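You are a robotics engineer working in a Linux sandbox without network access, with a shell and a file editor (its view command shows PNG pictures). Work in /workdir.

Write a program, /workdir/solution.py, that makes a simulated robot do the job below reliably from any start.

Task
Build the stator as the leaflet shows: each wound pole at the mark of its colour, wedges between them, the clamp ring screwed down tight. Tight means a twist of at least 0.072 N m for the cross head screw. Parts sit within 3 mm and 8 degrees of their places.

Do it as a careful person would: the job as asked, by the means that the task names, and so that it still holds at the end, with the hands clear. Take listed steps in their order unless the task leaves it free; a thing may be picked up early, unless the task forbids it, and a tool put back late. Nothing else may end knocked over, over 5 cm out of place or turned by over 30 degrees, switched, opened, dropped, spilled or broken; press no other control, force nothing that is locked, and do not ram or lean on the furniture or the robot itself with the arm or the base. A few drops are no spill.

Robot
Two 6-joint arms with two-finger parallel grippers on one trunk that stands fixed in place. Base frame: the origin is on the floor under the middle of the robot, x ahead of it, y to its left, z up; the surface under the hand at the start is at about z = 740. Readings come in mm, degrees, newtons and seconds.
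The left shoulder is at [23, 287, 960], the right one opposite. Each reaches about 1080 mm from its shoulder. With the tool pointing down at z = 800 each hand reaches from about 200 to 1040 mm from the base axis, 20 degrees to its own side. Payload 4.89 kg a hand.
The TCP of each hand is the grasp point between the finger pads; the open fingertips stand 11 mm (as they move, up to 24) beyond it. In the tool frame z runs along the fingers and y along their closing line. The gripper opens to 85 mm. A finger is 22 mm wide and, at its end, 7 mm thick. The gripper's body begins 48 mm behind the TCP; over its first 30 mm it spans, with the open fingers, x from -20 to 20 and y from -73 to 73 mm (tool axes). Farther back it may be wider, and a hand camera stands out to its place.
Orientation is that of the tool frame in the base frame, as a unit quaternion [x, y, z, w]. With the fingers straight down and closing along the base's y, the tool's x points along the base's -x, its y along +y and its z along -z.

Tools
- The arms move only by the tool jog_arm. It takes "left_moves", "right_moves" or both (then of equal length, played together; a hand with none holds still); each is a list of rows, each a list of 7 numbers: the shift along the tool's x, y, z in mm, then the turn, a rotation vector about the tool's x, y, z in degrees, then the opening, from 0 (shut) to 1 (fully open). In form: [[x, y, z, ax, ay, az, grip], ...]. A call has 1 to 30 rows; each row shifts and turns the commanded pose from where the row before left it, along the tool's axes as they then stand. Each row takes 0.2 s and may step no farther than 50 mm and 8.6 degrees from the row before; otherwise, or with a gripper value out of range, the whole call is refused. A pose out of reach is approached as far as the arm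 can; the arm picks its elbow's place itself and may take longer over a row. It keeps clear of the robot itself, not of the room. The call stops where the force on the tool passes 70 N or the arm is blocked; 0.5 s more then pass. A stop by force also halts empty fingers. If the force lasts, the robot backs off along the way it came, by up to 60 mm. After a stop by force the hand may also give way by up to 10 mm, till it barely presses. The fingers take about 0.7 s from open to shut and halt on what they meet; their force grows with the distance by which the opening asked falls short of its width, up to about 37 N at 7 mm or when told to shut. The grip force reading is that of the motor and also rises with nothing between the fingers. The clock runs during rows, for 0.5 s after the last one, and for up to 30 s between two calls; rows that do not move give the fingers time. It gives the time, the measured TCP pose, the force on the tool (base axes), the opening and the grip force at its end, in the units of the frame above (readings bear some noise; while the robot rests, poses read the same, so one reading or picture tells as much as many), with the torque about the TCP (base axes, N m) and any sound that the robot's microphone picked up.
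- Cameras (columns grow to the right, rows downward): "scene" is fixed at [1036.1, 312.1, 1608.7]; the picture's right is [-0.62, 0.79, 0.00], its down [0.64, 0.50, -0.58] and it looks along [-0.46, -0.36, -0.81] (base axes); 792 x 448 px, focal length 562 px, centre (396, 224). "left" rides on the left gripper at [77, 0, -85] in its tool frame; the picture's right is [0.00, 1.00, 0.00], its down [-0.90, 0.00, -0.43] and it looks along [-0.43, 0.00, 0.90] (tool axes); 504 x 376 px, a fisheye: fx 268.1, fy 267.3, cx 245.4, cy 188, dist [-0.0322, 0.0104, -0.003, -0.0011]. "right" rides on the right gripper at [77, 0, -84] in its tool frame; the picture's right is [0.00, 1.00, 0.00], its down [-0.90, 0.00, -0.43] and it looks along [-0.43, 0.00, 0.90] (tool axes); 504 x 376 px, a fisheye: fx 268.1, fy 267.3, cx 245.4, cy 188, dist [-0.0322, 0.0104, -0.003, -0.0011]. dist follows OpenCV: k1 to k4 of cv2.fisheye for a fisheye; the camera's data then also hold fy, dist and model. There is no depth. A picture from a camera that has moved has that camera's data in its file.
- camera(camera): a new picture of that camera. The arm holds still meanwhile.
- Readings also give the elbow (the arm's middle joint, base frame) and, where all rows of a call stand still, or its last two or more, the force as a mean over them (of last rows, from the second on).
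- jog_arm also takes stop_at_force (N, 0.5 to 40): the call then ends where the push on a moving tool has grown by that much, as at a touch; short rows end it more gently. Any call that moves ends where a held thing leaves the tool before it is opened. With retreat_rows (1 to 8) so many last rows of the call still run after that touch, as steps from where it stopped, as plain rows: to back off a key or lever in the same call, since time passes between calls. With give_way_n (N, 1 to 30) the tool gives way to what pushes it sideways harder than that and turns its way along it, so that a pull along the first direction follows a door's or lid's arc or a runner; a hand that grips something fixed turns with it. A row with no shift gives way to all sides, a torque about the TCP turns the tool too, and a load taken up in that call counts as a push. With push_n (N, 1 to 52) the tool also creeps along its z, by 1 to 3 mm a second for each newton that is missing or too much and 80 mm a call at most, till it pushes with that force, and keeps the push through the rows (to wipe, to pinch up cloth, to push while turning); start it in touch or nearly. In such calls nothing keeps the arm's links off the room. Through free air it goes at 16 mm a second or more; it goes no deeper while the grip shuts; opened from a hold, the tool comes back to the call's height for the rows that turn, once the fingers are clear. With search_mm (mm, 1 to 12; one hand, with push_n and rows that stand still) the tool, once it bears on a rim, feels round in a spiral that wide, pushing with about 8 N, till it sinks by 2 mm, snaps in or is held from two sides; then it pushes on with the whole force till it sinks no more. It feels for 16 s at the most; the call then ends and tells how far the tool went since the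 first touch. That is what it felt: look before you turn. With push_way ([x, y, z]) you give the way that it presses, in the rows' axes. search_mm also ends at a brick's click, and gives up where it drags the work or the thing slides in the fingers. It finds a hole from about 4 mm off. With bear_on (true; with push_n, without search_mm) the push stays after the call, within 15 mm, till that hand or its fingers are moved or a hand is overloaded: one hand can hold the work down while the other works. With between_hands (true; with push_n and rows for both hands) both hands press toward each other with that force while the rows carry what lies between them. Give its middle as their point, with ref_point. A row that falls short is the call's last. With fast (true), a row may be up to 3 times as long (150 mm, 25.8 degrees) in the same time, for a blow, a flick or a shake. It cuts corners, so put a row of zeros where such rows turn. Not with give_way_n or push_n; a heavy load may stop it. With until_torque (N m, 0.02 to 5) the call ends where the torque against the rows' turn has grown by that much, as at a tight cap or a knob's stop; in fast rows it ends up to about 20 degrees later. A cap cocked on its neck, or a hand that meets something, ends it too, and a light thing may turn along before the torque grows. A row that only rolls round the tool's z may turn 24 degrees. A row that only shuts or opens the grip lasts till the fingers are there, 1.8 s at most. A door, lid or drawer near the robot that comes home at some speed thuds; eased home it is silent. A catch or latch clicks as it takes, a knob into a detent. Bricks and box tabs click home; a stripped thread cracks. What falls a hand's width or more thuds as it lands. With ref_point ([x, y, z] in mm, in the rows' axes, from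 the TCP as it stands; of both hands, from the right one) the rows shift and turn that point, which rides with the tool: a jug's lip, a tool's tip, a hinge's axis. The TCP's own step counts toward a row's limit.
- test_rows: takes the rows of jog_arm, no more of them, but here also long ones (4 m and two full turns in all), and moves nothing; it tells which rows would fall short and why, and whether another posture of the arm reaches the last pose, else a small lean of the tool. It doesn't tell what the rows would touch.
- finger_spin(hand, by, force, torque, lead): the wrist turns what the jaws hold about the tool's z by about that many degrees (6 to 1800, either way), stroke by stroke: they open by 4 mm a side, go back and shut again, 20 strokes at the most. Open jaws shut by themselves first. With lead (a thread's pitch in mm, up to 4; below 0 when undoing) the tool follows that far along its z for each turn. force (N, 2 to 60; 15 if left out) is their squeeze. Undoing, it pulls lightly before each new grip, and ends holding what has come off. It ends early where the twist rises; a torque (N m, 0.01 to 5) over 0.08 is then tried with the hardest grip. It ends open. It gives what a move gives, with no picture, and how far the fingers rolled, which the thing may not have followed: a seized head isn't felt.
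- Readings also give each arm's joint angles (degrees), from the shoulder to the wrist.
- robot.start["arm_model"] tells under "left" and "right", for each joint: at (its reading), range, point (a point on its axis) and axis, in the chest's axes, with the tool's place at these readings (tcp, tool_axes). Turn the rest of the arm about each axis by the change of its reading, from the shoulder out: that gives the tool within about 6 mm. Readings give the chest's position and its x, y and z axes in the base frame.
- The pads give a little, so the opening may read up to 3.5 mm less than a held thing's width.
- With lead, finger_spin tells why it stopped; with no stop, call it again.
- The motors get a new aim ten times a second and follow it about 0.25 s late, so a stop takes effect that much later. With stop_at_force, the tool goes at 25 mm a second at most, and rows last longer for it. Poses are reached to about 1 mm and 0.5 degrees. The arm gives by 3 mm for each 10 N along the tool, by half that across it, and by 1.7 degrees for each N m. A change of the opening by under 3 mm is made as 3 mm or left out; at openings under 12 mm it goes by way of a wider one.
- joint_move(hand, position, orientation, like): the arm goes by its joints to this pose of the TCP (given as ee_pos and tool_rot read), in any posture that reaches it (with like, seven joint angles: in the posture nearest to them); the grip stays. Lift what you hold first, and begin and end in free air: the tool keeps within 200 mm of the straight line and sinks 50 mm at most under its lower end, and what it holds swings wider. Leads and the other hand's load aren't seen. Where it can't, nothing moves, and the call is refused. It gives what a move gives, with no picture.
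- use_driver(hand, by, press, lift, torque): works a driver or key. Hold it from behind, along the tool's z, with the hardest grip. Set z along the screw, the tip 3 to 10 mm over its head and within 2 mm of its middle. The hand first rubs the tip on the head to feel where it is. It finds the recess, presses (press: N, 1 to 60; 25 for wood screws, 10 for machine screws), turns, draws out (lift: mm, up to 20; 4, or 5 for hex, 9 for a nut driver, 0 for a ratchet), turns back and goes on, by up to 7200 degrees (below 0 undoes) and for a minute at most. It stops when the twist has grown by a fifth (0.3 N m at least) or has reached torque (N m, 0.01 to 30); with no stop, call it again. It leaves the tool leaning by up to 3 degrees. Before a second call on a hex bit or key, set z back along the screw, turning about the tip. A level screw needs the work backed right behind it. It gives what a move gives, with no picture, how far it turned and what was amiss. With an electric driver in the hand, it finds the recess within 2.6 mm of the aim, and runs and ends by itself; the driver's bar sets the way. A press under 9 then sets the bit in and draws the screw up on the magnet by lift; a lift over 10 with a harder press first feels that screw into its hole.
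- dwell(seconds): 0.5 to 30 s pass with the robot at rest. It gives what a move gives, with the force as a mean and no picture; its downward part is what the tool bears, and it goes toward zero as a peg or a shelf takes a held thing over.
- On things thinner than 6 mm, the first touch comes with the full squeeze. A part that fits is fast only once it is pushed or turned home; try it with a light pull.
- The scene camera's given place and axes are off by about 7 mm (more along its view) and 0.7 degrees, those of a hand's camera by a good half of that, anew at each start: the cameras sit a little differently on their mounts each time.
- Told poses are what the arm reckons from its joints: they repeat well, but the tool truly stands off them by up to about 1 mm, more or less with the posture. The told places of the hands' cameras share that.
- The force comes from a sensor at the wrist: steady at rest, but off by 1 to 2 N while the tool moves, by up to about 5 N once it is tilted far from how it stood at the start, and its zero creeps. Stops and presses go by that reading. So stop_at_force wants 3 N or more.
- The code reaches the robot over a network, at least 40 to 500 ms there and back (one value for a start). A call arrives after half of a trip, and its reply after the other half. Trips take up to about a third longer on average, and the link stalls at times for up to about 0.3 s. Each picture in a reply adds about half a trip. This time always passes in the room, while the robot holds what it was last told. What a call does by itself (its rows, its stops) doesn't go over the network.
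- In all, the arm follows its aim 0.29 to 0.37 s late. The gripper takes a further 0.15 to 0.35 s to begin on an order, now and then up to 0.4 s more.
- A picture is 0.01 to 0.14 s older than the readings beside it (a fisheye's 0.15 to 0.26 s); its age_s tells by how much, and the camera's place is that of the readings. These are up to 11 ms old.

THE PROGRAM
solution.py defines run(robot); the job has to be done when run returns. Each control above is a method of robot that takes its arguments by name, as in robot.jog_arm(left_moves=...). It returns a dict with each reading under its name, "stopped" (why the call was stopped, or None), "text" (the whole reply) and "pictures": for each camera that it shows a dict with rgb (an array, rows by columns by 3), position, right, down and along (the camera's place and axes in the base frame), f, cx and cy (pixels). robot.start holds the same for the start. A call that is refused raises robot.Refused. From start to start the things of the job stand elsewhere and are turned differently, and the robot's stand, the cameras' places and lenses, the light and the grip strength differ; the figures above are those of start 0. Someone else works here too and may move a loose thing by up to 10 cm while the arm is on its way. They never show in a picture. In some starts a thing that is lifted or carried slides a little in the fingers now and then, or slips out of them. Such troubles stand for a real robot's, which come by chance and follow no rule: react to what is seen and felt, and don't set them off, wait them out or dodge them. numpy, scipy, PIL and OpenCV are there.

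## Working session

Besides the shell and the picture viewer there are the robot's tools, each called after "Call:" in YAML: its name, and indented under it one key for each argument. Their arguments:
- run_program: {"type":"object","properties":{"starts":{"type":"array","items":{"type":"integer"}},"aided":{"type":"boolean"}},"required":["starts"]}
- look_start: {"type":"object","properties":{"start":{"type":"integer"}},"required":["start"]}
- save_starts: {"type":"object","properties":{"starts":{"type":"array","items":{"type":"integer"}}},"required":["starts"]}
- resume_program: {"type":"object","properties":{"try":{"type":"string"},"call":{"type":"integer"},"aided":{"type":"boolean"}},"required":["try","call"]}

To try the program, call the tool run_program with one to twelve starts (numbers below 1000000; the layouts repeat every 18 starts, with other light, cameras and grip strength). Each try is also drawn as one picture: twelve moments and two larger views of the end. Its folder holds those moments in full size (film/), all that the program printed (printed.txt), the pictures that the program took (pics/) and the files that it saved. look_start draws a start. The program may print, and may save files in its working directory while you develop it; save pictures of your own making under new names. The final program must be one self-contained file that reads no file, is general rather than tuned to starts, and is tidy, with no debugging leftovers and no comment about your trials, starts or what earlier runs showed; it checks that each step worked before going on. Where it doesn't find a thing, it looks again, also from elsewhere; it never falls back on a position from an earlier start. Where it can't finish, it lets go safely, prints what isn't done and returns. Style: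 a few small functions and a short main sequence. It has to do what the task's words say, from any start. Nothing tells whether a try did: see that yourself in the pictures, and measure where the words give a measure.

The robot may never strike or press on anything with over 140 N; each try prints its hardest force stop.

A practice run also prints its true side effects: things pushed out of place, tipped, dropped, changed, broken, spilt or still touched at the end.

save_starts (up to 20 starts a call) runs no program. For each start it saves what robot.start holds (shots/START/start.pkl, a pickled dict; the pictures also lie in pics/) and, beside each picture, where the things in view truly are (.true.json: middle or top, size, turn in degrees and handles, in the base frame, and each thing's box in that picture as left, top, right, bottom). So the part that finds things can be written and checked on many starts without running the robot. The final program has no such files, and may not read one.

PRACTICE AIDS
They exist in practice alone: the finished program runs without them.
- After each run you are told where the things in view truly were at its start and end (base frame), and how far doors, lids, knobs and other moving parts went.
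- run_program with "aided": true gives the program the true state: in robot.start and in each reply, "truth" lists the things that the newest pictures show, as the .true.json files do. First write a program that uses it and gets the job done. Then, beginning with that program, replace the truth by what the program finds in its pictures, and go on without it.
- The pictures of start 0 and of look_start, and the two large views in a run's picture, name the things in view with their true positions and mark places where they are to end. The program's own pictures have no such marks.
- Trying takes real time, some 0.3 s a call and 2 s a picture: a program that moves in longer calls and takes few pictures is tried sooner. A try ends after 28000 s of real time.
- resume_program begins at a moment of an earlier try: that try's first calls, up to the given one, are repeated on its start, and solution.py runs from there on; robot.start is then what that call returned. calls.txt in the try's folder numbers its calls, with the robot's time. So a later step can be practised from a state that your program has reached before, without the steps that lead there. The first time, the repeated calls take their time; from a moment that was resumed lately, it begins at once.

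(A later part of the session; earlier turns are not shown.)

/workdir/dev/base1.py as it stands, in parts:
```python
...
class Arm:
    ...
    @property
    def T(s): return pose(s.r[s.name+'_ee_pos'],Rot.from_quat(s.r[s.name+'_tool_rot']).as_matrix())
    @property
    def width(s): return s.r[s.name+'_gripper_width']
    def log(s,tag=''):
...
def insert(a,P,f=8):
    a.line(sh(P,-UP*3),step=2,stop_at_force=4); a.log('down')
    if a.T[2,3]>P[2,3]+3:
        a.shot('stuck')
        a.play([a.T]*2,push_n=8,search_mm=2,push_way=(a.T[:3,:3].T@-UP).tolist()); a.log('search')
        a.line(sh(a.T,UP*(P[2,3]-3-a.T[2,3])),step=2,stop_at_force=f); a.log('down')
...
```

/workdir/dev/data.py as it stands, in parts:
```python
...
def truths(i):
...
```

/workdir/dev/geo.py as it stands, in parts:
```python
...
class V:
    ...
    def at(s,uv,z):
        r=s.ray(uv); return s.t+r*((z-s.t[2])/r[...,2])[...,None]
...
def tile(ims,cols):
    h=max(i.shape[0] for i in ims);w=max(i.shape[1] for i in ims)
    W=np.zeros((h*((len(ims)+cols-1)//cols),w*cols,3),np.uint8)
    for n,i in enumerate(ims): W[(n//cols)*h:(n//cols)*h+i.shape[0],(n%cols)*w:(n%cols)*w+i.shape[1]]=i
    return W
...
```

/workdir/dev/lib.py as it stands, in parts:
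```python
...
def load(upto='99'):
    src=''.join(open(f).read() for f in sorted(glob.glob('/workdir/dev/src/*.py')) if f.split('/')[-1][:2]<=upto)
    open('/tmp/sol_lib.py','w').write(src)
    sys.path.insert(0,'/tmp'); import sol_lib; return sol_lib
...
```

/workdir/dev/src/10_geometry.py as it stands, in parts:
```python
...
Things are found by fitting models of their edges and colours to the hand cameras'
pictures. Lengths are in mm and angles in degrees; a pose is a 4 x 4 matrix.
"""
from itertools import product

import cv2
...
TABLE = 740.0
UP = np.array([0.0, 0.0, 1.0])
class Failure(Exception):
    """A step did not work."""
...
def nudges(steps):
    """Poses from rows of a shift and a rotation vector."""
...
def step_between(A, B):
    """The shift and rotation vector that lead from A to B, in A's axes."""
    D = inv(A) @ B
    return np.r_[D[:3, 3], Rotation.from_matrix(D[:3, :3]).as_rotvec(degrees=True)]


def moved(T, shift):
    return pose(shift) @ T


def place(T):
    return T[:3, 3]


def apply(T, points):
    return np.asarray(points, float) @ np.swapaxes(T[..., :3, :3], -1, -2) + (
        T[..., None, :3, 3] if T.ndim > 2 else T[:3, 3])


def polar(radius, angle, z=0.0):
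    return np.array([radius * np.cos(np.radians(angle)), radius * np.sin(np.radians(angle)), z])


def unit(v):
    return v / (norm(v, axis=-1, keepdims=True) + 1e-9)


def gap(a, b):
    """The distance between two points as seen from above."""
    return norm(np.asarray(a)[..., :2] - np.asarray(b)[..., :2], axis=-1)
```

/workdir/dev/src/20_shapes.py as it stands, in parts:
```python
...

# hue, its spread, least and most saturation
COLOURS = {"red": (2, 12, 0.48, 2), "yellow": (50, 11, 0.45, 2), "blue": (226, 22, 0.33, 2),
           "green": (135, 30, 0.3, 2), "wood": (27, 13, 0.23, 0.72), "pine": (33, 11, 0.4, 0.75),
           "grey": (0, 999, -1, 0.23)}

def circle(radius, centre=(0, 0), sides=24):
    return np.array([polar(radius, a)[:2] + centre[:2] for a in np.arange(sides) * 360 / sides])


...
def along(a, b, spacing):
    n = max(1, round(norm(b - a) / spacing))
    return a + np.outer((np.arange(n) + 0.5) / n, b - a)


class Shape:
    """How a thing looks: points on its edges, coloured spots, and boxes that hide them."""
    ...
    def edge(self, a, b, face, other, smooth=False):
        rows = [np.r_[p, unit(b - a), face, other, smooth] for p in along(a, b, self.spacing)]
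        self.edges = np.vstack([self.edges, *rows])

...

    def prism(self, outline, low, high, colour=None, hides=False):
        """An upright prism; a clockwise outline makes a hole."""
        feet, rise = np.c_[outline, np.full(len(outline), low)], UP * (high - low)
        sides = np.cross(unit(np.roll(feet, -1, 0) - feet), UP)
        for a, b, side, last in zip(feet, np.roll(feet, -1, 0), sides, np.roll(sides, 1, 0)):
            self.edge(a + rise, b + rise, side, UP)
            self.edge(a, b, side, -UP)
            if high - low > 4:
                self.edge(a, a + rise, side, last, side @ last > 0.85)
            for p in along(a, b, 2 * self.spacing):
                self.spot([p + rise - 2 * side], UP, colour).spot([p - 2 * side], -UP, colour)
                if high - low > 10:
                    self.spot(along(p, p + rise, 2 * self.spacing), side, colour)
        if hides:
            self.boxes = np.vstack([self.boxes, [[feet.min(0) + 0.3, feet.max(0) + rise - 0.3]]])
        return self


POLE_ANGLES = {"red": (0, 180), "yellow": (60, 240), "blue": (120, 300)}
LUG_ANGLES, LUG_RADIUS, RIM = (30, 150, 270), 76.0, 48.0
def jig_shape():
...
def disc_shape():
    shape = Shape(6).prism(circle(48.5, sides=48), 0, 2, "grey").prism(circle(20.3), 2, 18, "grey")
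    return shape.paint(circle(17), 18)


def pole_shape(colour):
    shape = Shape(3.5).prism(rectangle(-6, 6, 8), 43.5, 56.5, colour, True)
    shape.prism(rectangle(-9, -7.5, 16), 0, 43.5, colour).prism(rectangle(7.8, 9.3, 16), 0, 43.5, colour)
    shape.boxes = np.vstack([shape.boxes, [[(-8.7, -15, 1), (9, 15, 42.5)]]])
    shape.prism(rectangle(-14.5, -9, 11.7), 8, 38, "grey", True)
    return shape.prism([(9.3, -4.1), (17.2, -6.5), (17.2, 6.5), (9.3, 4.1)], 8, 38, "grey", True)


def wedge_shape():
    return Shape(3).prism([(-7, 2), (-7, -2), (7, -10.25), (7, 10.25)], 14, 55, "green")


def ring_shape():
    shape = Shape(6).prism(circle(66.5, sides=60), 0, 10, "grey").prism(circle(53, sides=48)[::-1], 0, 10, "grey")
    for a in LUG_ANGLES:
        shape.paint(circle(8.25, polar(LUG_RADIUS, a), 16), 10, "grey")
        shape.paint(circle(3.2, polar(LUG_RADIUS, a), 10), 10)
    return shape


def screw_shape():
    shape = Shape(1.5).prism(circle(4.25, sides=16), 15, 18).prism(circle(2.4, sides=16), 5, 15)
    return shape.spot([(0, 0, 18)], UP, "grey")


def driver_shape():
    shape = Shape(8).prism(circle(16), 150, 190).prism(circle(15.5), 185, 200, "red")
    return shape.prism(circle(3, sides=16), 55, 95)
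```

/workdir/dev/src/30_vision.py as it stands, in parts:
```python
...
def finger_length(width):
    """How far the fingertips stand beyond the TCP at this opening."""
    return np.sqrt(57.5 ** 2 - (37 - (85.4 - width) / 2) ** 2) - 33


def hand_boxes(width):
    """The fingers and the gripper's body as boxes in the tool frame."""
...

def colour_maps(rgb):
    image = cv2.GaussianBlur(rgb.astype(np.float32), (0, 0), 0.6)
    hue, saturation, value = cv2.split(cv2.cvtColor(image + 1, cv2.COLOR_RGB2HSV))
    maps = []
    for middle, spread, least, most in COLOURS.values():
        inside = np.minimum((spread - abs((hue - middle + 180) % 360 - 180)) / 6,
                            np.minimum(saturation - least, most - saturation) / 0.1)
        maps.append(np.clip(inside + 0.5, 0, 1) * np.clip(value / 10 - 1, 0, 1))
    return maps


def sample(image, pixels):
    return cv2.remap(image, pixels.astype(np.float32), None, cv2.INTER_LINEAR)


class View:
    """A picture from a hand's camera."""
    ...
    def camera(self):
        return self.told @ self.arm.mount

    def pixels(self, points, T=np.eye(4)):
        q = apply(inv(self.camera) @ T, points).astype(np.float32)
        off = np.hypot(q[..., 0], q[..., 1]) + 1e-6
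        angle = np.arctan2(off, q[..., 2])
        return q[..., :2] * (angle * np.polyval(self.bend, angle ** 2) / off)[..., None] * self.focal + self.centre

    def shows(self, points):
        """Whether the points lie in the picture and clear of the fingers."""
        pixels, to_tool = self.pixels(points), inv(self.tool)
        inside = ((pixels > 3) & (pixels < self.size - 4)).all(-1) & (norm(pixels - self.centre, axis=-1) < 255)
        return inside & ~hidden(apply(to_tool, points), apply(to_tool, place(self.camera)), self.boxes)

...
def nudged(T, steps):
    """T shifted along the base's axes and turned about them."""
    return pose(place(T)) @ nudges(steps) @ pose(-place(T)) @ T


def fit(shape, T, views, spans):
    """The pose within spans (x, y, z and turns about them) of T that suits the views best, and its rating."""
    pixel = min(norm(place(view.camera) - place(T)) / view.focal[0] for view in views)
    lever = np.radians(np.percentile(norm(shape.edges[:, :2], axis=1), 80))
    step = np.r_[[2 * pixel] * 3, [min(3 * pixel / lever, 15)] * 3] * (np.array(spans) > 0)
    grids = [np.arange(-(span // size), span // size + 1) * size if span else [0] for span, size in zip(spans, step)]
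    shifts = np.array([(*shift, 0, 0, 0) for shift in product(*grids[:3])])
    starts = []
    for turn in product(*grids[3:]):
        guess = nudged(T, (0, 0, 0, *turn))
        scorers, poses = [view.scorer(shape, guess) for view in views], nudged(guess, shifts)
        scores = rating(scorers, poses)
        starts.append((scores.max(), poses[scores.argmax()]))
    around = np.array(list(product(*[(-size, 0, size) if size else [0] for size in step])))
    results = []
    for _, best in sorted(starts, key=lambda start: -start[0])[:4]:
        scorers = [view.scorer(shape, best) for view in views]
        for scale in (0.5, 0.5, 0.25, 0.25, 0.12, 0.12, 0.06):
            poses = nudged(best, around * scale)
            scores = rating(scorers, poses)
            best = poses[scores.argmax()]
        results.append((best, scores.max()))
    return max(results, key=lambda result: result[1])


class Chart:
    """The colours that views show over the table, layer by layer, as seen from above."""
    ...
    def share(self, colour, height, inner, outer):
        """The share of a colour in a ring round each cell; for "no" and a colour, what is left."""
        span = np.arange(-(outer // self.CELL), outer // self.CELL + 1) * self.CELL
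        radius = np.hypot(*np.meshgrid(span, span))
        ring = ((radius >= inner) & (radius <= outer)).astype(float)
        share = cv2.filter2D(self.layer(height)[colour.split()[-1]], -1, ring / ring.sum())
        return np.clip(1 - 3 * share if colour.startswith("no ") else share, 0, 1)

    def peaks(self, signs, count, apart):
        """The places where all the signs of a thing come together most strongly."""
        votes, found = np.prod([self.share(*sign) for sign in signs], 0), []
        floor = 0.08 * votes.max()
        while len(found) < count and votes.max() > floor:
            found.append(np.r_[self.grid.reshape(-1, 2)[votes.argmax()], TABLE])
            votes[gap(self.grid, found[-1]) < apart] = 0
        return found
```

View /tmp/a.png

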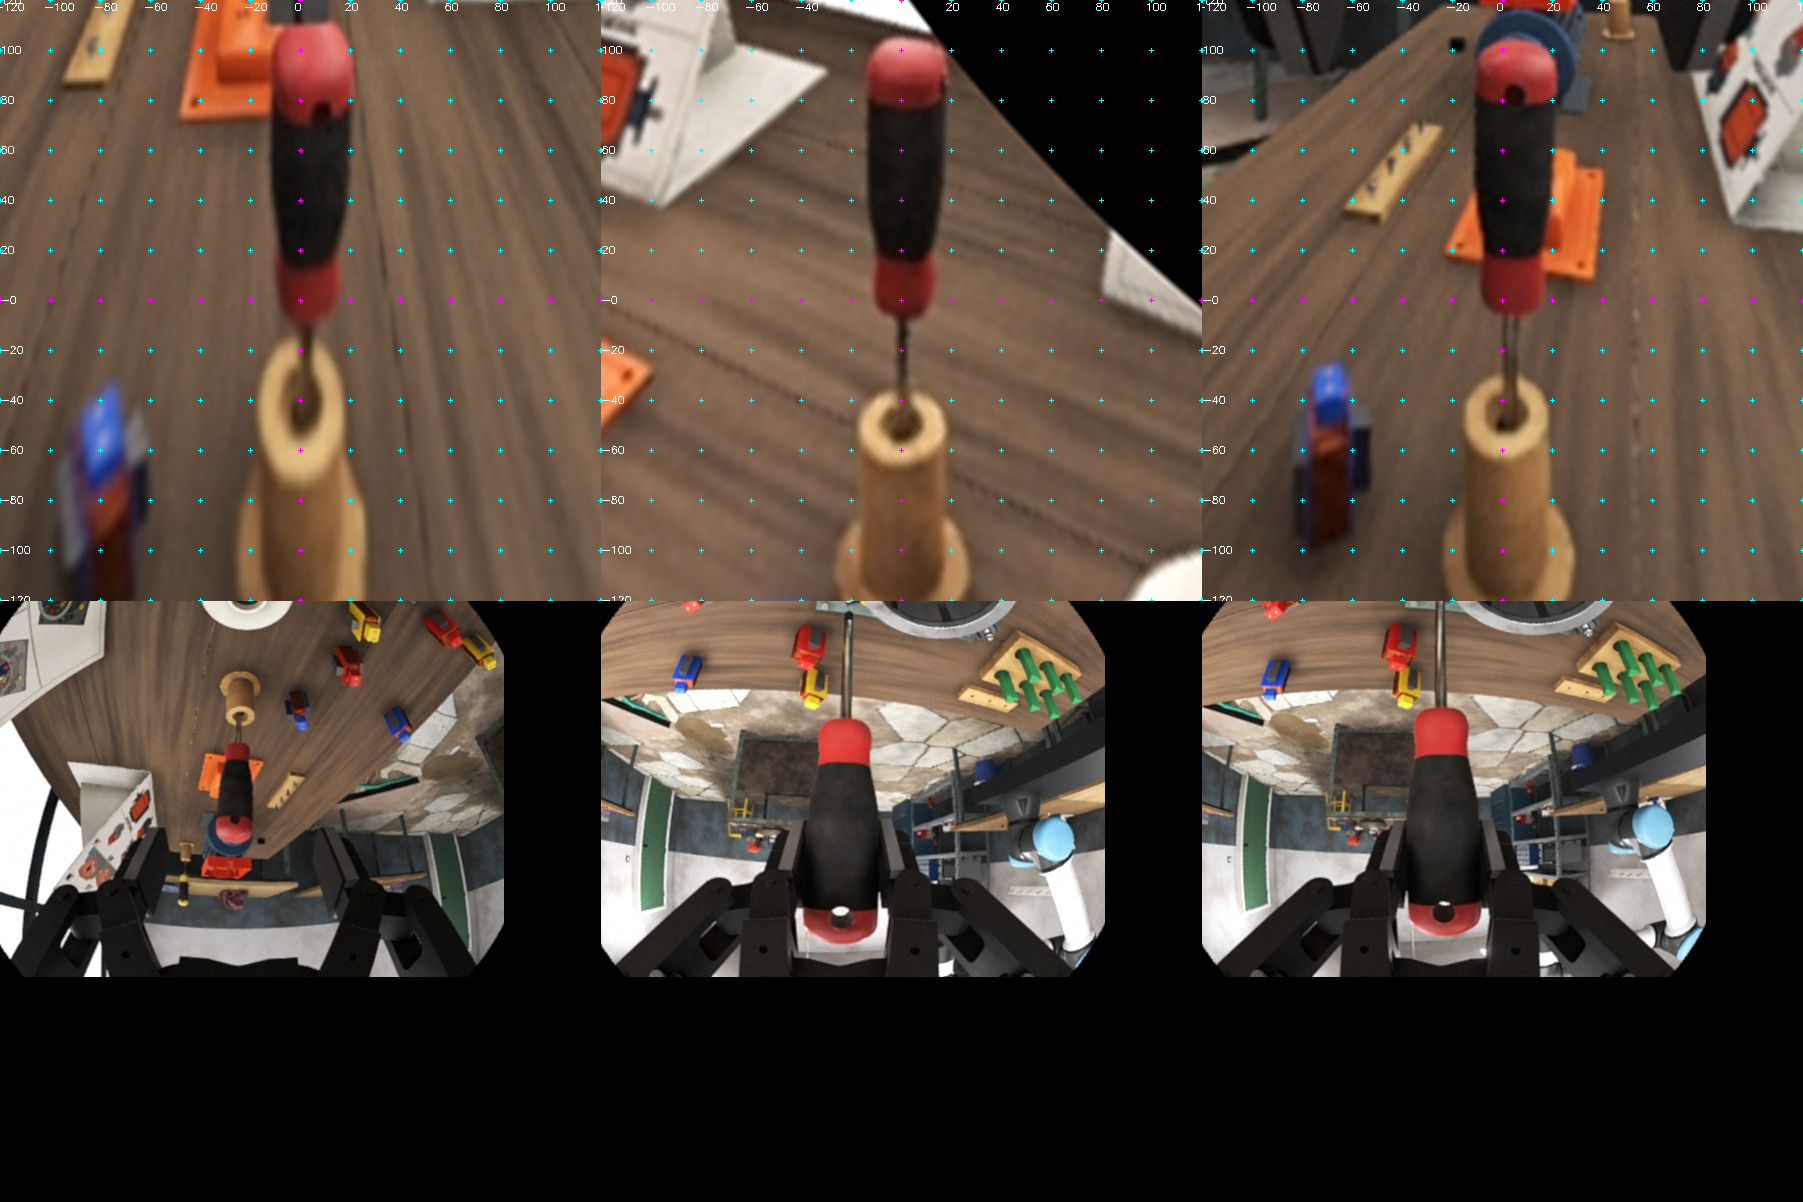

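```bash
cd /workdir/dev; python3 - <<'E'
import re
s=open('src/20_shapes.py').read()
s=s.replace('''COLOURS = {"red": (2, 12, 0.48, 2), "yellow": (50, 11, 0.45, 2), "blue": (226, 22, 0.33, 2),
           "green": (135, 30, 0.3, 2), "wood": (27, 13, 0.23, 0.72), "pine": (33, 11, 0.4, 0.75),
           "grey": (0, 999, -1, 0.23)}''','''COLOURS = {"red": (2, 12, 0.48, 2, 0.15), "yellow": (50, 11, 0.45, 2, 0.15), "blue": (226, 22, 0.33, 2, 0.15),
           "green": (135, 30, 0.3, 2, 0.15), "wood": (27, 13, 0.23, 0.72, 0.15), "pine": (33, 11, 0.36, 0.8, 1.35),
           "grey": (0, 999, -1, 0.23, 0.15), "steel": (0, 999, -1, 0.38, 0.15)}''')
s=s.replace("# hue, its spread, least and most saturation","# hue, its spread, least and most saturation, least brightness against the table's")
old=s[s.index("    def prism("):s.index("POLE_ANGLES")]
new='''    def prism(self, outline, low, high, colour=None, hides=False, taper=1.0, ends=(True, True)):
        """An upright prism whose top is the outline times taper; a clockwise outline makes a hole."""
        feet = np.c_[outline, np.full(len(outline), low)]
        heads = np.c_[np.multiply(outline, taper), np.full(len(outline), high)]
        sides = unit(np.cross(np.roll(feet, -1, 0) - feet, heads - feet))
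        for k, side in enumerate(sides):
            after = (k + 1) % len(sides)
            self.edge(feet[k], heads[k], side, sides[k - 1], side @ sides[k - 1] > 0.85)
            for corners, way, sharp in zip((feet, heads), (-UP, UP), ends):
                if sharp is not None:
                    self.edge(corners[k], corners[after], side, way if sharp else side)
                if sharp:
                    self.spot(along(corners[k], corners[after], 2 * self.spacing) - 2 * side, way, colour)
            if high - low > 10:
                for foot, head in zip(*(along(c[k], c[after], 2 * self.spacing) for c in (feet, heads))):
                    self.spot(along(foot, head, 2 * self.spacing), side, colour)
        if hides:
            self.boxes = np.vstack([self.boxes, [[feet.min(0) + 0.3, heads.max(0) - 0.3]]])
        return self

    def above(self, height):
        """The same shape without what lies below a height."""
        top = Shape(self.spacing)
        top.edges, top.spots = (rows[rows[:, 2] >= height] for rows in (self.edges, self.spots))
        top.boxes = self.boxes
        return top

    @property
    def points(self):
        return np.vstack([self.edges[:, :3], self.spots[:, :3]])


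'''
s=s.replace(old,new)
old=s[s.index("def screw_shape"):]
new='''def screw_shape():
    shape = Shape(1.5).prism(circle(4.25, sides=16), 13.5, 17.5, hides=True)
    return shape.prism(circle(2.4, sides=16), 5, 13.5, ends=(True, None)).spot([(0, 0, 18)], UP, "steel")


def driver_shape():
    shape = Shape(4).prism(circle(0.9, sides=16), 0, 4, taper=3.3, ends=(False, None))
    shape.prism(circle(3, sides=16), 4, 15.5, ends=(None, False)).prism(circle(3, sides=16), 15.5, 95, ends=(None, None))
    shape.prism(circle(11.5), 101, 124, "red", taper=1.08, ends=(False, False))
    shape.prism(circle(12.4), 124, 155, taper=1.27, ends=(None, None)).prism(circle(15.8), 155, 186, ends=(None, False))
    return shape.prism(circle(15.8), 186, 201, "red", taper=0.95, ends=(None, True))


def leaflet_shape():
    """The leaflet's face, which leans back from its foot on the x axis."""
    shape, rise, normal = Shape(15), np.array([0, -134.0, 265]), unit(np.array([0, 265.0, 134]))
    left, right = np.array([-210.0, 0, 0]), np.array([210.0, 0, 0])
    for a, b in ((left, right), (left, left + rise), (right, right + rise), (left + rise, right + rise)):
        shape.edge(a, b, normal, normal)
    for foot in along(left, right, 20):
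        shape.spot(along(foot, foot + rise, 20), normal, "grey")
        shape.spot([foot + (0, y, 0) for y in (6, 14, 22)], UP, "wood")
    return shape

'''
s=s.replace(old,new)
open('src/20_shapes.py','w').write(s)
s=open('src/30_vision.py').read()
old=s[s.index("def colour_maps"):s.index("def sample")]
new='''def colour_maps(rgb):
    image = cv2.GaussianBlur(rgb.astype(np.float32), (0, 0), 0.6)
    hue, saturation, value = cv2.split(cv2.cvtColor(image + 1, cv2.COLOR_RGB2HSV))
    brown = (abs(hue - 25) < 12) & (saturation > 0.25) & (value > 20)
    brightness = value / (np.median(value[brown]) if brown.sum() > 500 else 80)
    return [np.clip(0.5 + np.min([(spread - abs((hue - middle + 180) % 360 - 180)) / 6, (saturation - least) / 0.1,
                                  (most - saturation) / 0.1, (brightness - darkest) / 0.2], 0), 0, 1).astype(np.float32)
            for middle, spread, least, most, darkest in COLOURS.values()]


'''
s=s.replace(old,new)
s=s.replace('''def fit(shape, T, views, spans):''','''def fit(shape, T, views, spans, grain=1.0):''')
s=s.replace("pixel = min(norm(","pixel = grain * min(norm(")
open('src/30_vision.py','w').write(s)
E
cat > src/40_arm.py <<'E'

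# ------------------------------------------------------------------ arms

def pointing(yaw, tilt=0.0):
    """The tool at the origin, pointing down but for a tilt about its closing line."""
    return pose(yaw=yaw, pitch=180 - tilt)


def backed(T, distance):
    return T @ pose((0, 0, -distance))


def box_points(boxes, spacing):
    grids = [[np.linspace(a, b, int(np.ceil((b - a) / spacing)) + 1) for a, b in zip(*box)] for box in boxes]
    return np.array([point for grid in grids for point in product(*grid)])


BODY = box_points([[(-20, -73, -100), (20, 73, -48)], [(68, -14, -112), (96, 14, -84)],
                   [(-57, -20, -120), (-28, 20, -82)], [(-38, -38, -190), (38, 38, -98)]], 20)
BALL = np.array([polar(np.cos(dip), a, -np.sin(dip)) for dip in (0, 0.5, 1.0, 1.5) for a in range(0, 360, 30)])


@lru_cache(None)
def hand_points(width):
    return np.vstack([box_points(hand_boxes(width)[:-1], 9), BODY])


class Relief:
    """How high things stand over the table, each grown by its margin."""
    CELL = 2.0

    def __init__(self, things):
        self.heights = np.full((700, 800), TABLE, np.float32)
        for margin in {thing.kind.margin for thing in things}:
            points = np.vstack([apply(t.pose, t.kind.shape.points) for t in things if t.kind.margin == margin])
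            layer, size = np.zeros_like(self.heights), int(2 * margin / self.CELL) + 1
            np.maximum.at(layer, self.cells(points), points[:, 2])
            layer = cv2.dilate(layer, cv2.getStructuringElement(cv2.MORPH_ELLIPSE, (size, size)))
            self.heights = np.maximum(self.heights, layer + max(0, margin - 4))

    def cells(self, points):
        cells = np.round((points[:, :2] + (0, 800)) / self.CELL).astype(int)
        return tuple(np.clip(cells, 0, np.subtract(self.heights.shape, 1)).T)

    def clearance(self, points):
        return (points[:, 2] - self.heights[self.cells(points)]).min()


class Arm:
    """One arm. Its posture is: swing, radius, TCP height, and the wrist's pitch, side tilt and roll."""

    def __init__(self, robot, name):
        self.robot, self.name, self.reading = robot, name, robot.start
        self.side = 1 if name == "right" else -1
        self.base = np.array([60, -420.0 * self.side, 960])
        self.mount = np.eye(4)  # where the camera truly sits, from where it is told to
        self.opening = 85.0
        self.load = np.zeros((0, 3))  # points of what it holds, in the tool frame

    def read(self, name):
        return np.array(self.reading[f"{self.name}_{name}"], float)

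    @property
    def pose(self):
        T = pose(self.read("ee_pos"))
        T[:3, :3] = Rotation.from_quat(self.read("tool_rot")).as_matrix()
        return T

    @property
    def width(self):
        return float(self.read("gripper_width"))

    def posture(self, T):
        """The postures for tool poses, and how far each stretches the arm."""
        wrist = T[..., :3, 3] - 242 * T[..., :3, 2] - self.base
        out = np.maximum(norm(wrist[..., :2], axis=-1), 134)
        swing = np.arctan2(wrist[..., 1], wrist[..., 0]) - np.arcsin(self.side * 133.5 / out)
        ahead, left = ((np.cos(a)[..., None] * T[..., 0, :3] + np.sin(a)[..., None] * T[..., 1, :3])
                       for a in (swing, swing + np.pi / 2))
        pitch = np.arctan2(-ahead[..., 2], -T[..., 2, 2])
        radius = np.sqrt(out ** 2 - 133.5 ** 2) - 100 * np.cos(pitch)
        angles = np.degrees([swing, pitch, np.arcsin(left[..., 2]), np.arctan2(-left[..., 0], left[..., 1])])
        posture = np.stack([angles[0], radius, T[..., 2, 3], *angles[1:]], -1)
        return posture, np.hypot(radius, wrist[..., 2] + 100 * np.sin(pitch))

    def tool_at(self, posture):
        swing, radius, height, pitch, tilt, roll = posture
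        T = pose(yaw=swing) @ pose((radius + 100 * np.cos(np.radians(pitch)), self.side * 133.5, 0), 0, pitch, tilt)
        T = moved(T @ pose(yaw=roll) @ pointing(0) @ pose((0, 0, 242)), self.base)
        T[2, 3] = height
        return T

    def reaches(self, T, spare=0):
        posture, stretch = self.posture(T)
        return (stretch < 808 - spare) & (posture[..., 1] > 130) & (abs(posture[..., 5]) < 171 - spare) & (
            T[..., 2, 2] < -0.55)

    def points(self, T, width):
        """Points on the hand, the wrist and the forearm."""
        (swing, radius, _, pitch, _, _), stretch = self.posture(T)
        wrist = place(backed(T, 242))
        knuckle = wrist - 100 * pose(yaw=swing, pitch=pitch)[:3, 0]
        forearm = self.base + polar(radius, swing, knuckle[2] - self.base[2])
        rise = np.arccos(min(1, (stretch ** 2 - 26800) / (784 * stretch))) - np.arctan2(knuckle[2] - self.base[2], radius)
        to_elbow = polar(-np.cos(rise), swing, np.sin(rise))
        balls = [wrist, knuckle, (knuckle + forearm) / 2, forearm, forearm + 70 * to_elbow, forearm + 140 * to_elbow]
        return np.vstack([apply(T, hand_points(round(width)))] + [centre + 48 * BALL for centre in balls])

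    def clearance(self, T, relief, width):
        return relief.clearance(self.points(T, width))

    def sweep(self, a, b):
        """Tool poses from posture a to posture b, each within a row's step of the one before."""
        count = 1
        while True:
            poses = [self.tool_at(a + (b - a) * k / count) for k in range(count + 1)]
            steps = np.array([step_between(A, B) for A, B in zip(poses, poses[1:])])
            excess = max(norm(steps[:, :3], axis=1).max() / 42, norm(steps[:, 3:], axis=1).max() / 8)
            if excess <= 1:
                return poses[1:]
            count = int(count * excess) + 1

    def route(self, goal, relief):
        """Legs that lead up, over and down to the goal, clear of all things."""
        def clearance(T):
            return relief.clearance(np.vstack([self.points(T, self.width), apply(T, self.load)]))

        ends = [self.posture(T)[0] for T in (self.pose, goal)]
        least = min(clearance(self.pose), clearance(goal), 10) - 0.5
        for rise, pull in sorted(product((0, 25, 60, 110, 170, 230, 290), (0, 40, 100, 180, 260)), key=sum):
            height = max(min(ends[0][2], ends[1][2]) + rise, min(max(ends[0][2], ends[1][2]), 930))
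            vias = [np.r_[end[0], min(end[1], max(ends[0][1], ends[1][1]) - pull), max(end[2], height), end[3:]]
                    for end in ends]
            stops = [ends[0], *vias, ends[1]]
            legs = [self.sweep(a, b) for a, b in zip(stops, stops[1:]) if norm(a - b) > 0.01]
            poses = [T for leg in legs for T in leg]
            if all(self.reaches(T, -4) for T in poses) and all(clearance(T) >= least for T in poses):
                return legs
        raise Failure(f"the {self.name} arm has no clear way")

    def play(self, poses, **options):
        """Takes the tool through the poses; tells whether something stopped it."""
        poses = [self.pose, *poses]
        rows = [[*step_between(A, B).tolist(), self.opening / 85] for A, B in zip(poses, poses[1:])]
        for first in range(0, len(rows), 30):
            self.reading = self.robot.jog_arm(**{f"{self.name}_moves": rows[first:first + 30]}, **options)
            if self.reading["stopped"]:
                return True
        return False

    def line(self, goal, step=25.0, **options):
        start = self.pose
        way = step_between(start, goal)
        count = int(max(norm(way[:3]) / step, norm(way[3:]) / 8)) + 1
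        return self.play([start @ nudges(way * (k + 1) / count) for k in range(count)], **options)

    def settle(self, goal):
        """Goes straight to a near pose, and again while the reading is off."""
        for _ in range(3):
            miss = step_between(self.pose, goal)
            if norm(miss[:3]) > 0.35 or norm(miss[3:]) > 0.35:
                self.line(goal)

    def travel(self, goal, relief):
        for leg in self.route(goal, relief):
            if self.play(leg):
                raise Failure(f"the {self.name} arm was stopped on its way")

    def lower(self, depth, step=2.0, force=4):
        """Goes down by depth at most; tells whether it touched something."""
        return self.line(moved(self.pose, -depth * UP), step, stop_at_force=force)

    def fingers(self, opening):
        if opening != self.opening:
            self.opening = float(opening)
            self.play([self.pose])
        if opening:
            self.load = np.zeros((0, 3))

    def look(self):
        return View(self.robot.camera(camera=self.name)["pictures"][self.name], self)

E
cat > src/50_kinds.py <<'E'

# ------------------------------------------------------------------ the parts

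Grasp = namedtuple("Grasp", "pose width cost")


def pinches(spots, lowest, width, half_length, cost=0.0, tilts=(0, 15, 30, 45)):
    """Grasps at (point, yaw) spots, with the pads' lowest corner at a height in the part's frame."""
    grasps = []
    for (point, yaw), tilt, sign in product(spots, tilts, (1, -1)):
        if tilt or sign > 0:
            corner = np.r_[point[:2], lowest] - polar(sign * (min(11, half_length + 1) * (1 - tilt / 60) if tilt else 11), yaw)
            T = moved(pointing(yaw, sign * tilt), corner) @ pose((-11 * sign, 0, -finger_length(width)))
            grasps.append(Grasp(T, width, cost + tilt))
    return grasps


def round_about(step, radius=0.0, first=0):
    return [(polar(radius, a), a + quarter) for a in range(first, first + 360, step) for quarter in (90, 270)[:1 + (radius > 0)]]


@dataclass(eq=False)
class Kind:
    """A kind of thing: how it is found, held and put in."""
    name: str
    shape: Shape
    signs: list = ()  # colour, height, inner and outer radius of what marks it from above
    count: int = 1
    faint: float = 0.0  # the least rating of a sighting from afar
    sure: float = 0.0  # the least rating of a sighting from close by
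    turn: float = 0.0  # how far its yaw must be searched
    stands: float = 0.0  # its height over the table where it waits
    margin: float = 4.0  # how wide a berth the hand gives it
    grasps: list = ()
    play: float = 16.0  # how much wider than it the fingers open to take it
    slack: float = 8.0  # and to let it go
    entry: float = 0.0  # from how high over its seat it is lowered
    drop: float = 0.0  # how high over its seat it is let go
    crown: float = 0.0  # from which height on it shows when seated


def pole_kind(colour):
    grasps = pinches([(np.zeros(2), 90), (np.zeros(2), 270)], 46, 12, 8)
    grasps += pinches([(np.zeros(2), 0), (np.zeros(2), 180)], 46, 16, 6, cost=12)
    signs = [(colour, 50, 0, 10), (colour, 25, 0, 16), ("no " + colour, 40, 34, 44), ("wood", 10, 34, 44)]
    return Kind(colour + " pole", pole_shape(colour), signs, count=2, faint=0.2, sure=0.36, turn=180,
                grasps=grasps, entry=65, crown=42)


JIG = Kind("jig", jig_shape(), [("grey", RIM, 52, 66)] + [(colour, 8, 72, 92) for colour in POLE_ANGLES], sure=0.45)
LEAFLET = Kind("leaflet", leaflet_shape(), margin=16)
POLES = {colour: pole_kind(colour) for colour in POLE_ANGLES}
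DISC = Kind("disc", disc_shape(), [("grey", 2, 24, 44), ("grey", 2, 44, 48), ("wood", 2, 54, 64)], faint=0.52, sure=0.5,
            grasps=pinches(round_about(30), 5, 40.6, 10, tilts=(0, 10, 20, 30)), slack=9, entry=55)
WEDGE = Kind("wedge", wedge_shape(), [("green", 55, 0, 6), ("green", 35, 0, 6)], count=6, faint=0.33, sure=0.42, turn=180,
             stands=4, grasps=pinches([(np.zeros(2), 90), (np.zeros(2), 270)], 43, 14, 8), play=12, slack=5,
             entry=66, drop=17, crown=54)
RING = Kind("clamp ring", ring_shape(), [("grey", 10, 55, 65), ("wood", 5, 0, 44), ("wood", 5, 72, 82)], faint=0.5, sure=0.5,
            turn=60, grasps=pinches(round_about(120, 59.5, 90), 3, 13.5, 10, tilts=(0, 10, 20)), entry=40, drop=15, crown=9)
SCREW = Kind("screw", screw_shape(), [("steel", 18, 0, 4), ("pine", 9, 8, 12), ("pine", 9, 20, 30)], count=3, faint=0.2,
             sure=0.25, stands=4, grasps=pinches(round_about(30), 13.7, 8.5, 4, tilts=(0, 15)), play=12, slack=6, entry=32)
DRIVER = Kind("driver", driver_shape(), [("red", 200, 0, 12), ("pine", 55, 8, 16), ("red", 105, 0, 8)], faint=0.25, sure=0.3,
              stands=6, margin=14, play=28, slack=28, entry=70,
              grasps=[Grasp(backed(moved(pointing(yaw, 43), 170 * UP), 6), 32, 0) for yaw in range(0, 360, 10)])
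PARTS = (DISC, *POLES.values(), WEDGE, RING, SCREW)


@dataclass(eq=False)
class Thing:
    kind: Kind
    pose: np.ndarray


def steps():
    """The leaflet's steps: each a kind of part and its seats in the jig, with a seat's like poses."""
    def seat(radius, angle, height, turn=360):
        return [pose(polar(radius, angle, height), angle + yaw) for yaw in range(0, 360, turn)]

    yield DISC, [seat(0, 0, 8, 30)]
    for colour, angles in POLE_ANGLES.items():
        yield POLES[colour], [seat(41.1, a, 10) for a in angles]
    yield WEDGE, [seat(44, a, 10) for a in range(30, 360, 60)]
    yield RING, [seat(0, 0, RIM, 120)]
    yield SCREW, [seat(LUG_RADIUS, a, 45, 30) for a in LUG_ANGLES]

E
cat > src/60_bench.py <<'E'

# ------------------------------------------------------------------ the bench

def best_views(shape, T, views, count=2):
    """The nearest views that show most of a thing."""
    points = apply(T, shape.edges[::4, :3])
    shown = [(view.shows(points).mean(), view) for view in views]
    most = max(share for share, _ in shown)
    views = [view for share, view in shown if share >= 0.75 * most]
    return sorted(views, key=lambda view: norm(place(view.camera) - place(T)))[:count]


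class Bench:
    """The arms, and what is known of the things before them."""

    def __init__(self, robot):
        self.arms = [Arm(robot, "left"), Arm(robot, "right")]
        self.jig, self.driver = None, None
        self.fixed, self.loose = [], []
        self.surveys = 0

    def relief(self, but=None):
        return Relief([thing for thing in self.fixed + self.loose if thing is not but])

    def park(self, arm):
        goal = moved(pointing(0), (350, -400 * arm.side, 1150))
        if norm(place(arm.pose) - place(goal)) > 20:
            arm.travel(goal, self.relief())

    def call(self, arm):
        """Gets the other arm out of this one's way."""
        for other in self.arms:
            if other is not arm and gap(place(other.pose), other.base) > 320:
                self.park(other)

    def survey(self):
        """Pictures of the whole table from above, each time from somewhat other places."""
        views, (dx, dy) = [], ((0, 0), (-50, 70), (20, -70))[self.surveys % 3]
        self.surveys += 1
        for arm in self.arms:
            if self.jig is not None:
                self.call(arm)
            arm.fingers(0)
            for x, tilt in ((850, 15), (700, 0), (480, 0)):
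                goal = moved(pointing(0, tilt), (x + dx, -(170 + dy) * arm.side, 1080))
                if arm.reaches(goal):
                    arm.travel(goal, self.relief())
                    views.append(arm.look())
            self.park(arm)
        return views

    def sightings(self, kind, chart):
        """The things of a kind that a chart shows round the jig, the likeliest first."""
        found = []
        for point in chart.peaks(kind.signs, kind.count + 3, 16 if kind is SCREW else 26, place(self.jig)):
            guess = pose(point + kind.stands * UP)
            T, score = fit(kind.shape, guess, best_views(kind.shape, guess, chart.views), (10, 10, 0, 0, 0, kind.turn))
            on_jig = abs(apply(inv(self.jig), place(T))[:2]).max() < 98
            if score > kind.faint and not on_jig and all(gap(place(T), place(other)) > 15 for _, other in found):
                found.append((score - gap(place(T), place(self.jig)) / 4000, T))
        return [Thing(kind, T) for _, T in sorted(found, key=lambda pair: -pair[0])]

    def take_stock(self, views):
        chart, self.loose = Chart(views), []
        for kind in PARTS:
            missing = kind.count - sum(thing.kind is kind for thing in self.fixed)
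            self.loose += self.sightings(kind, chart)[:missing] if missing else []

    def find_fixtures(self, views):
        """Finds the jig, the driver and the leaflet, which stands behind the jig; tells whether it did."""
        chart = Chart(views)
        fits = [fit(JIG.shape, pose(point), best_views(JIG.shape, pose(point), views, 1), (20, 20, 0, 0, 0, 180))
                for point in chart.peaks(JIG.signs, 2, 80)]
        jig, score = max(fits, key=lambda result: result[1], default=(None, 0))
        if score < JIG.sure:
            return False
        self.jig = calibrate(views, jig)
        drivers = self.sightings(DRIVER, chart)
        if not drivers:
            return False
        leaflet = self.jig @ pose((0, -220, 0))
        near = best_views(LEAFLET.shape, leaflet, views, 3)
        for spans, grain in (((150, 150, 0, 0, 0, 20), 5), ((20, 20, 0, 0, 0, 4), 1)):
            leaflet = fit(LEAFLET.shape, leaflet, near, spans, grain)[0]
        self.driver = drivers[0]
        self.fixed = [Thing(JIG, self.jig), Thing(LEAFLET, leaflet), self.driver]
        return True

    def views_of_jig(self, arm):
        """Pictures of the jig with the hand turned three ways."""
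        relief, centre = self.relief(), apply(self.jig, RIM * UP)
        outward = np.degrees(np.arctan2(*(centre - arm.base)[1::-1]))
        views = []
        for roll in (-110, 0, 110):
            goals = [pose(centre, outward, -tilt) @ pointing(roll + more) @ pose((-35, 0, -120))
                     for tilt in (0, 10, 20, 30) for more in (0, 25, -25)]
            goals = [T for T in goals if arm.reaches(T, 5) and arm.clearance(T, relief, 0) > 30]
            if goals:
                arm.travel(goals[0], relief)
                views.append(arm.look())
        return views

    def explore(self):
        views = self.survey()
        while not self.find_fixtures(views):
            if self.surveys == 3:
                raise Failure("the jig or the driver was not found")
            views = self.survey()
        for arm in self.arms:
            self.call(arm)
            views += self.views_of_jig(arm)
        self.jig = self.fixed[0].pose = calibrate(views, self.jig)
        self.take_stock(views)


def calibrate(views, jig):
    """Works out how the cameras sit on the hands from their views of the jig; gives the jig's pose."""
    arms = sorted({view.arm for view in views}, key=lambda arm: arm.name)
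    marks = JIG.shape.edges[::6, :3]
    for spans in ((12, 12, 12, 0, 0, 0), (3, 3, 3, 0, 0, 2)):
        sights = []
        for view in views:
            shown = view.shows(apply(jig, marks))
            T, score = fit(JIG.shape, jig, [view], spans) if shown.mean() > 0.7 else (None, 0)
            if score > JIG.sure:
                sights.append((view, marks[shown], view.pixels(marks[shown], T)))

        def errors(x):
            for arm, mount in zip(arms, x[3:].reshape(-1, 6)):
                arm.mount = nudges(mount)
            T = nudged(jig, (x[0], x[1], 0, 0, 0, x[2]))
            misses = [(view.pixels(points, T) - pixels).ravel() / 3 for view, points, pixels in sights]
            return np.concatenate(misses + [x[3:] / np.tile([4, 4, 6, 0.4, 0.4, 0.4], len(arms))])

        x = least_squares(errors, np.zeros(3 + 6 * len(arms)), loss="soft_l1").x
        errors(x)
        jig = nudged(jig, (x[0], x[1], 0, 0, 0, x[2]))
    return jig


Plan = namedtuple("Plan", "arm grasp goal")


def plans(bench, thing, goals, entry, drop, relief):
    """The ways to take a thing to one of the goals with one grasp, the best first."""
    kind, options = thing.kind, []
    grasps = np.array([grasp.pose for grasp in kind.grasps])
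    takes, puts = thing.pose @ grasps, np.array(goals)[None] @ grasps[:, None]
    for arm in bench.arms:
        fits = arm.reaches(takes, 3) & arm.reaches(moved(takes, 25 * UP), 3)
        fits = fits[:, None] & arm.reaches(puts, 3) & arm.reaches(moved(puts, entry * UP), 3)
        now, take, put = (arm.posture(T)[0] for T in (arm.pose, takes, puts))
        turning = abs(take[:, 5] - now[5])[:, None] + abs(put[..., 5] - take[:, None, 5])
        costs = np.array([grasp.cost for grasp in kind.grasps])[:, None] + turning / 40 + (
            put[..., 1] + take[:, None, 1]) / 100 + 3 * (now[2] > 1100)
        options += [(costs[g, s], Plan(arm, kind.grasps[g], goals[s])) for g, s in zip(*np.nonzero(fits))]
    for _, plan in sorted(options, key=lambda option: option[0]):
        put = moved(plan.goal @ plan.grasp.pose, drop * UP)
        if can_take(plan, thing, relief) and plan.arm.clearance(put, relief, plan.grasp.width + kind.slack) > -0.5:
            yield plan


def can_take(plan, thing, relief):
    take, opening = thing.pose @ plan.grasp.pose, plan.grasp.width + thing.kind.play
    return plan.arm.reaches(take) and all(
        plan.arm.clearance(backed(take, distance), relief, opening) > 0.5 for distance in (0, 25, 50))


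def free_spots(bench, thing):
    """Bare places on the table between the jig and the things round it, the nearest to the robot first."""
    others = np.vstack([apply(t.pose, t.kind.shape.points) for t in bench.fixed + bench.loose if t is not thing])
    room = norm(thing.kind.shape.points[:, :2], axis=1).max() + 35
    spots = [apply(bench.jig, polar(radius, a)) for radius in range(140, 300, 30) for a in range(0, 360, 15)]
    spots = [spot for spot in spots if gap(others, spot).min() > room and bench.chart.is_bare(spot, room - 10)]
    return sorted(spots, key=lambda spot: min(gap(spot, arm.base) for arm in bench.arms))


def choose_plan(bench, thing, seats):
    """A plan that takes the thing to a seat, or else to a place on the table from where one does."""
    kind, relief = thing.kind, bench.relief(but=thing)
    plan = next(plans(bench, thing, seats, kind.entry, kind.drop, relief), None)
    if plan and plan.grasp.cost <= 32:
        return plan
    for spot in free_spots(bench, thing)[:12]:
        stops = [T for T in (pose(spot, yaw) for yaw in range(0, 360, 30))
                 if any(way.grasp.cost <= 20 for way in islice(plans(bench, Thing(kind, T), seats, kind.entry, kind.drop, relief), 1))]
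        for way in plans(bench, thing, stops, 25, 0, relief) if stops else ():
            return way
    return plan

E
python3 - <<'E'
s=open('/workdir/dev/src/10_geometry.py').read()
s=s.replace("from itertools import product\n","from collections import namedtuple\nfrom dataclasses import dataclass\nfrom functools import lru_cache\nfrom itertools import islice, product\n")
open('/workdir/dev/src/10_geometry.py','w').write(s)
s=open('/workdir/dev/src/30_vision.py').read()
s=s.replace('''    def peaks(self, signs, count, apart):
        """The places where all the signs of a thing come together most strongly."""
        votes, found = np.prod([self.share(*sign) for sign in signs], 0), []
''','''    def is_bare(self, spot, radius):
        """Whether only the table's top shows round a spot."""
        near = gap(self.grid, spot) < radius
        return near.any() and (self.layer(0)["wood"] - self.layer(0)["pine"])[near].mean() > 0.9

    def peaks(self, signs, count, apart, centre=None):
        """The places where all the signs of a thing come together most strongly."""
        votes, found = np.prod([self.share(*sign) for sign in signs], 0), []
        if centre is not None:
            votes[gap(self.grid, centre) > 460] = 0
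''')
s=s.replace("q = apply(inv(self.camera) @ T, points).astype(np.float32)","q = apply(inv(self.camera) @ T, points).astype(np.float32 if T.ndim > 2 else float)")
open('/workdir/dev/src/30_vision.py','w').write(s)
s=open('/workdir/dev/src/60_bench.py').read()
s=s.replace("        chart, self.loose = Chart(views), []\n","        self.chart, self.loose = Chart(views), []\n").replace("self.loose += self.sightings(kind, chart)[:missing]","self.loose += self.sightings(kind, self.chart)[:missing]")
s=s.replace("        self.jig, self.driver = None, None\n","        self.jig, self.driver, self.chart = None, None, None\n")
open('/workdir/dev/src/60_bench.py','w').write(s)
s=open('/workdir/dev/lib.py').read()
s+='''
class FakeRobot:
    def __init__(s):
        s.start={'left_ee_pos':[350,400,1150],'right_ee_pos':[350,-400,1150],'left_tool_rot':[0,1,0,0],'right_tool_rot':[0,1,0,0],'left_gripper_width':0,'right_gripper_width':0}
def setpose(a,T,w=None):
    from scipy.spatial.transform import Rotation
    a.reading=dict(a.reading); a.reading[a.name+'_ee_pos']=T[:3,3].tolist(); a.reading[a.name+'_tool_rot']=Rotation.from_matrix(T[:3,:3]).as_quat().tolist()
    if w is not None: a.reading[a.name+'_gripper_width']=w
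def bviews(S,bench,shots):
    out=[]
    for p in shots:
        a=[a for a in bench.arms if a.name==p['hand']][0]; keep=a.reading; setpose(a,p['T'],p['width']); v=S.View(p,a); v.rgb=p['rgb']; v.p=p; out.append(v); a.reading=keep
    return out
def yawof(T):
    import numpy as np; return round(float(np.degrees(np.arctan2(T[1,0],T[0,0]))),1)
'''
open('/workdir/dev/lib.py','w').write(s)
E
cat > /tmp/t4.py <<'E'
import sys; sys.path.insert(0,'/workdir/dev')
from lib import *
S=load('60'); from sol_lib import *
import pickle
for i in map(int,sys.argv[1:]):
    t=time.time(); b=Bench(FakeRobot()); V=bviews(S,b,survey(i)); ok=b.find_fixtures(V); t1=time.time(); b.take_stock(V)
    L=b.fixed[1].pose; tl=[x for x in truths(i) if 'leaflet' in x['name']]
    print(i,ok,'leaf',apply(L,(0,-96,0))[:2].round(),yawof(L),tl and (tl[0]['centre'][:2],tl[0]['yaw']),'drv',place(b.driver.pose).round(),[sum(x.kind is k for x in b.loose) for k in PARTS],'screws',[place(x.pose)[:2].round().tolist() for x in b.loose if x.kind is SCREW],round(t1-t),round(time.time()-t1),flush=True)
    pickle.dump(dict(jig=b.jig,leaf=L,drv=b.driver.pose,loose=[(x.kind.name,x.pose) for x in b.loose],grid=b.chart.layer(0),mounts=[a.mount for a in b.arms]),open(f'/tmp/world{i}.pkl','wb'))
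E
export OMP_NUM_THREADS=1 OPENBLAS_NUM_THREADS=1; (python3 /tmp/t4.py 0 1 2 3 4 5 6 7 8 > /tmp/o1 2>&1 & python3 /tmp/t4.py 9 10 11 12 13 14 15 16 17 > /tmp/o2 2>&1; wait); cat /tmp/o1 /tmp/o2
```

```text
0 True leaf [ 730. -438.] 11.6 ([732.0, -439.0], -168.0) drv [ 950. -178.  746.] [1, 2, 2, 2, 6, 1, 3] screws [[504.0, 78.0], [433.0, 78.0], [469.0, 78.0]] 5 7
1 True leaf [ 702. -440.] -5.3 ([706.0, -434.0], 175.0) drv [ 947. -181.  746.] [1, 2, 2, 2, 6, 1, 3] screws [[502.0, 71.0], [428.0, 75.0], [466.0, 70.0]] 4 7
2 True leaf [1198.  -66.] 90.2 [] drv [931. 198. 746.] [1, 2, 2, 2, 6, 1, 3] screws [[676.0, -283.0], [676.0, -246.0], [676.0, -318.0]] 5 7
3 True leaf [ 609. -439.] -9.3 ([611.0, -435.0], 171.0) drv [ 949. -178.  746.] [1, 2, 2, 2, 6, 1, 3] screws [[468.0, 74.0], [432.0, 73.0], [503.0, 74.0]] 5 7
4 True leaf [1180. -145.] 76.5 [] drv [927. 198. 746.] [1, 2, 2, 2, 6, 1, 3] screws [[673.0, -281.0], [673.0, -246.0], [673.0, -317.0]] 5 7
5 True leaf [ 703. -445.] 4.4 ([703.0, -442.0], -176.0) drv [1009. -189.  746.] [1, 2, 2, 2, 6, 1, 3] screws [[521.0, 74.0], [556.0, 73.0], [489.0, 73.0]] 5 7
6 True leaf [1181.  -89.] 96.8 [] drv [927. 200. 746.] [1, 2, 2, 2, 6, 1, 3] screws [[672.0, -316.0], [673.0, -245.0], [672.0, -281.0]] 4 7
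7 True leaf [ 668. -439.] -6.4 ([669.0, -432.0], 174.0) drv [ 953. -183.  746.] [1, 2, 2, 2, 6, 1, 3] screws [[508.0, 69.0], [472.0, 70.0], [436.0, 70.0]] 5 7
8 True leaf [1153.    5.] 104.7 [] drv [929. 196. 746.] [1, 2, 2, 2, 6, 1, 3] screws [[674.0, -250.0], [674.0, -287.0], [674.0, -322.0]] 5 7
9 True leaf [1166. -118.] 86.1 [] drv [923. 200. 746.] [1, 2, 2, 2, 6, 1, 3] screws [[670.0, -245.0], [669.0, -281.0], [670.0, -318.0]] 5 7
10 True leaf [ 689. -418.] -0.1 [] drv [ 944. -181.  746.] [1, 2, 2, 2, 6, 1, 3] screws [[428.0, 72.0], [463.0, 74.0], [500.0, 72.0]] 5 6
11 True leaf [1195.   81.] 79.4 [] drv [929. 301. 746.] [1, 2, 2, 2, 6, 1, 3] screws [[673.0, -147.0], [673.0, -219.0], [673.0, -183.0]] 5 7
12 True leaf [ 737. -436.] 2.9 [] drv [ 948. -175.  746.] [1, 2, 2, 2, 6, 1, 3] screws [[431.0, 79.0], [504.0, 80.0], [467.0, 81.0]] 5 7
13 True leaf [ 650. -444.] -8.9 [] drv [ 945. -178.  746.] [1, 2, 2, 2, 6, 1, 3] screws [[464.0, 73.0], [500.0, 74.0], [429.0, 73.0]] 4 6
14 True leaf [ 683. -493.] 6.7 ([686.0, -486.0], -173.0) drv [ 997. -231.  746.] [1, 2, 2, 2, 6, 1, 3] screws [[554.0, 20.0], [517.0, 23.0], [479.0, 23.0]] 4 7
15 True leaf [ 677. -456.] 2.2 ([680.0, -451.0], -178.0) drv [ 949. -226.  746.] [1, 2, 2, 2, 6, 1, 3] screws [[432.0, 24.0], [467.0, 24.0], [504.0, 24.0]] 5 7
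16 True leaf [ 777. -386.] -9.4 ([781.0, -384.0], 171.0) drv [ 947. -180.  746.] [1, 2, 2, 2, 6, 1, 3] screws [[468.0, 75.0], [501.0, 76.0], [432.0, 74.0]] 5 7
17 True leaf [ 631. -431.] -6.9 ([628.0, -429.0], 173.0) drv [ 955. -180.  746.] [1, 2, 2, 2, 6, 1, 3] screws [[509.0, 75.0], [474.0, 76.0], [438.0, 75.0]] 4 7
```

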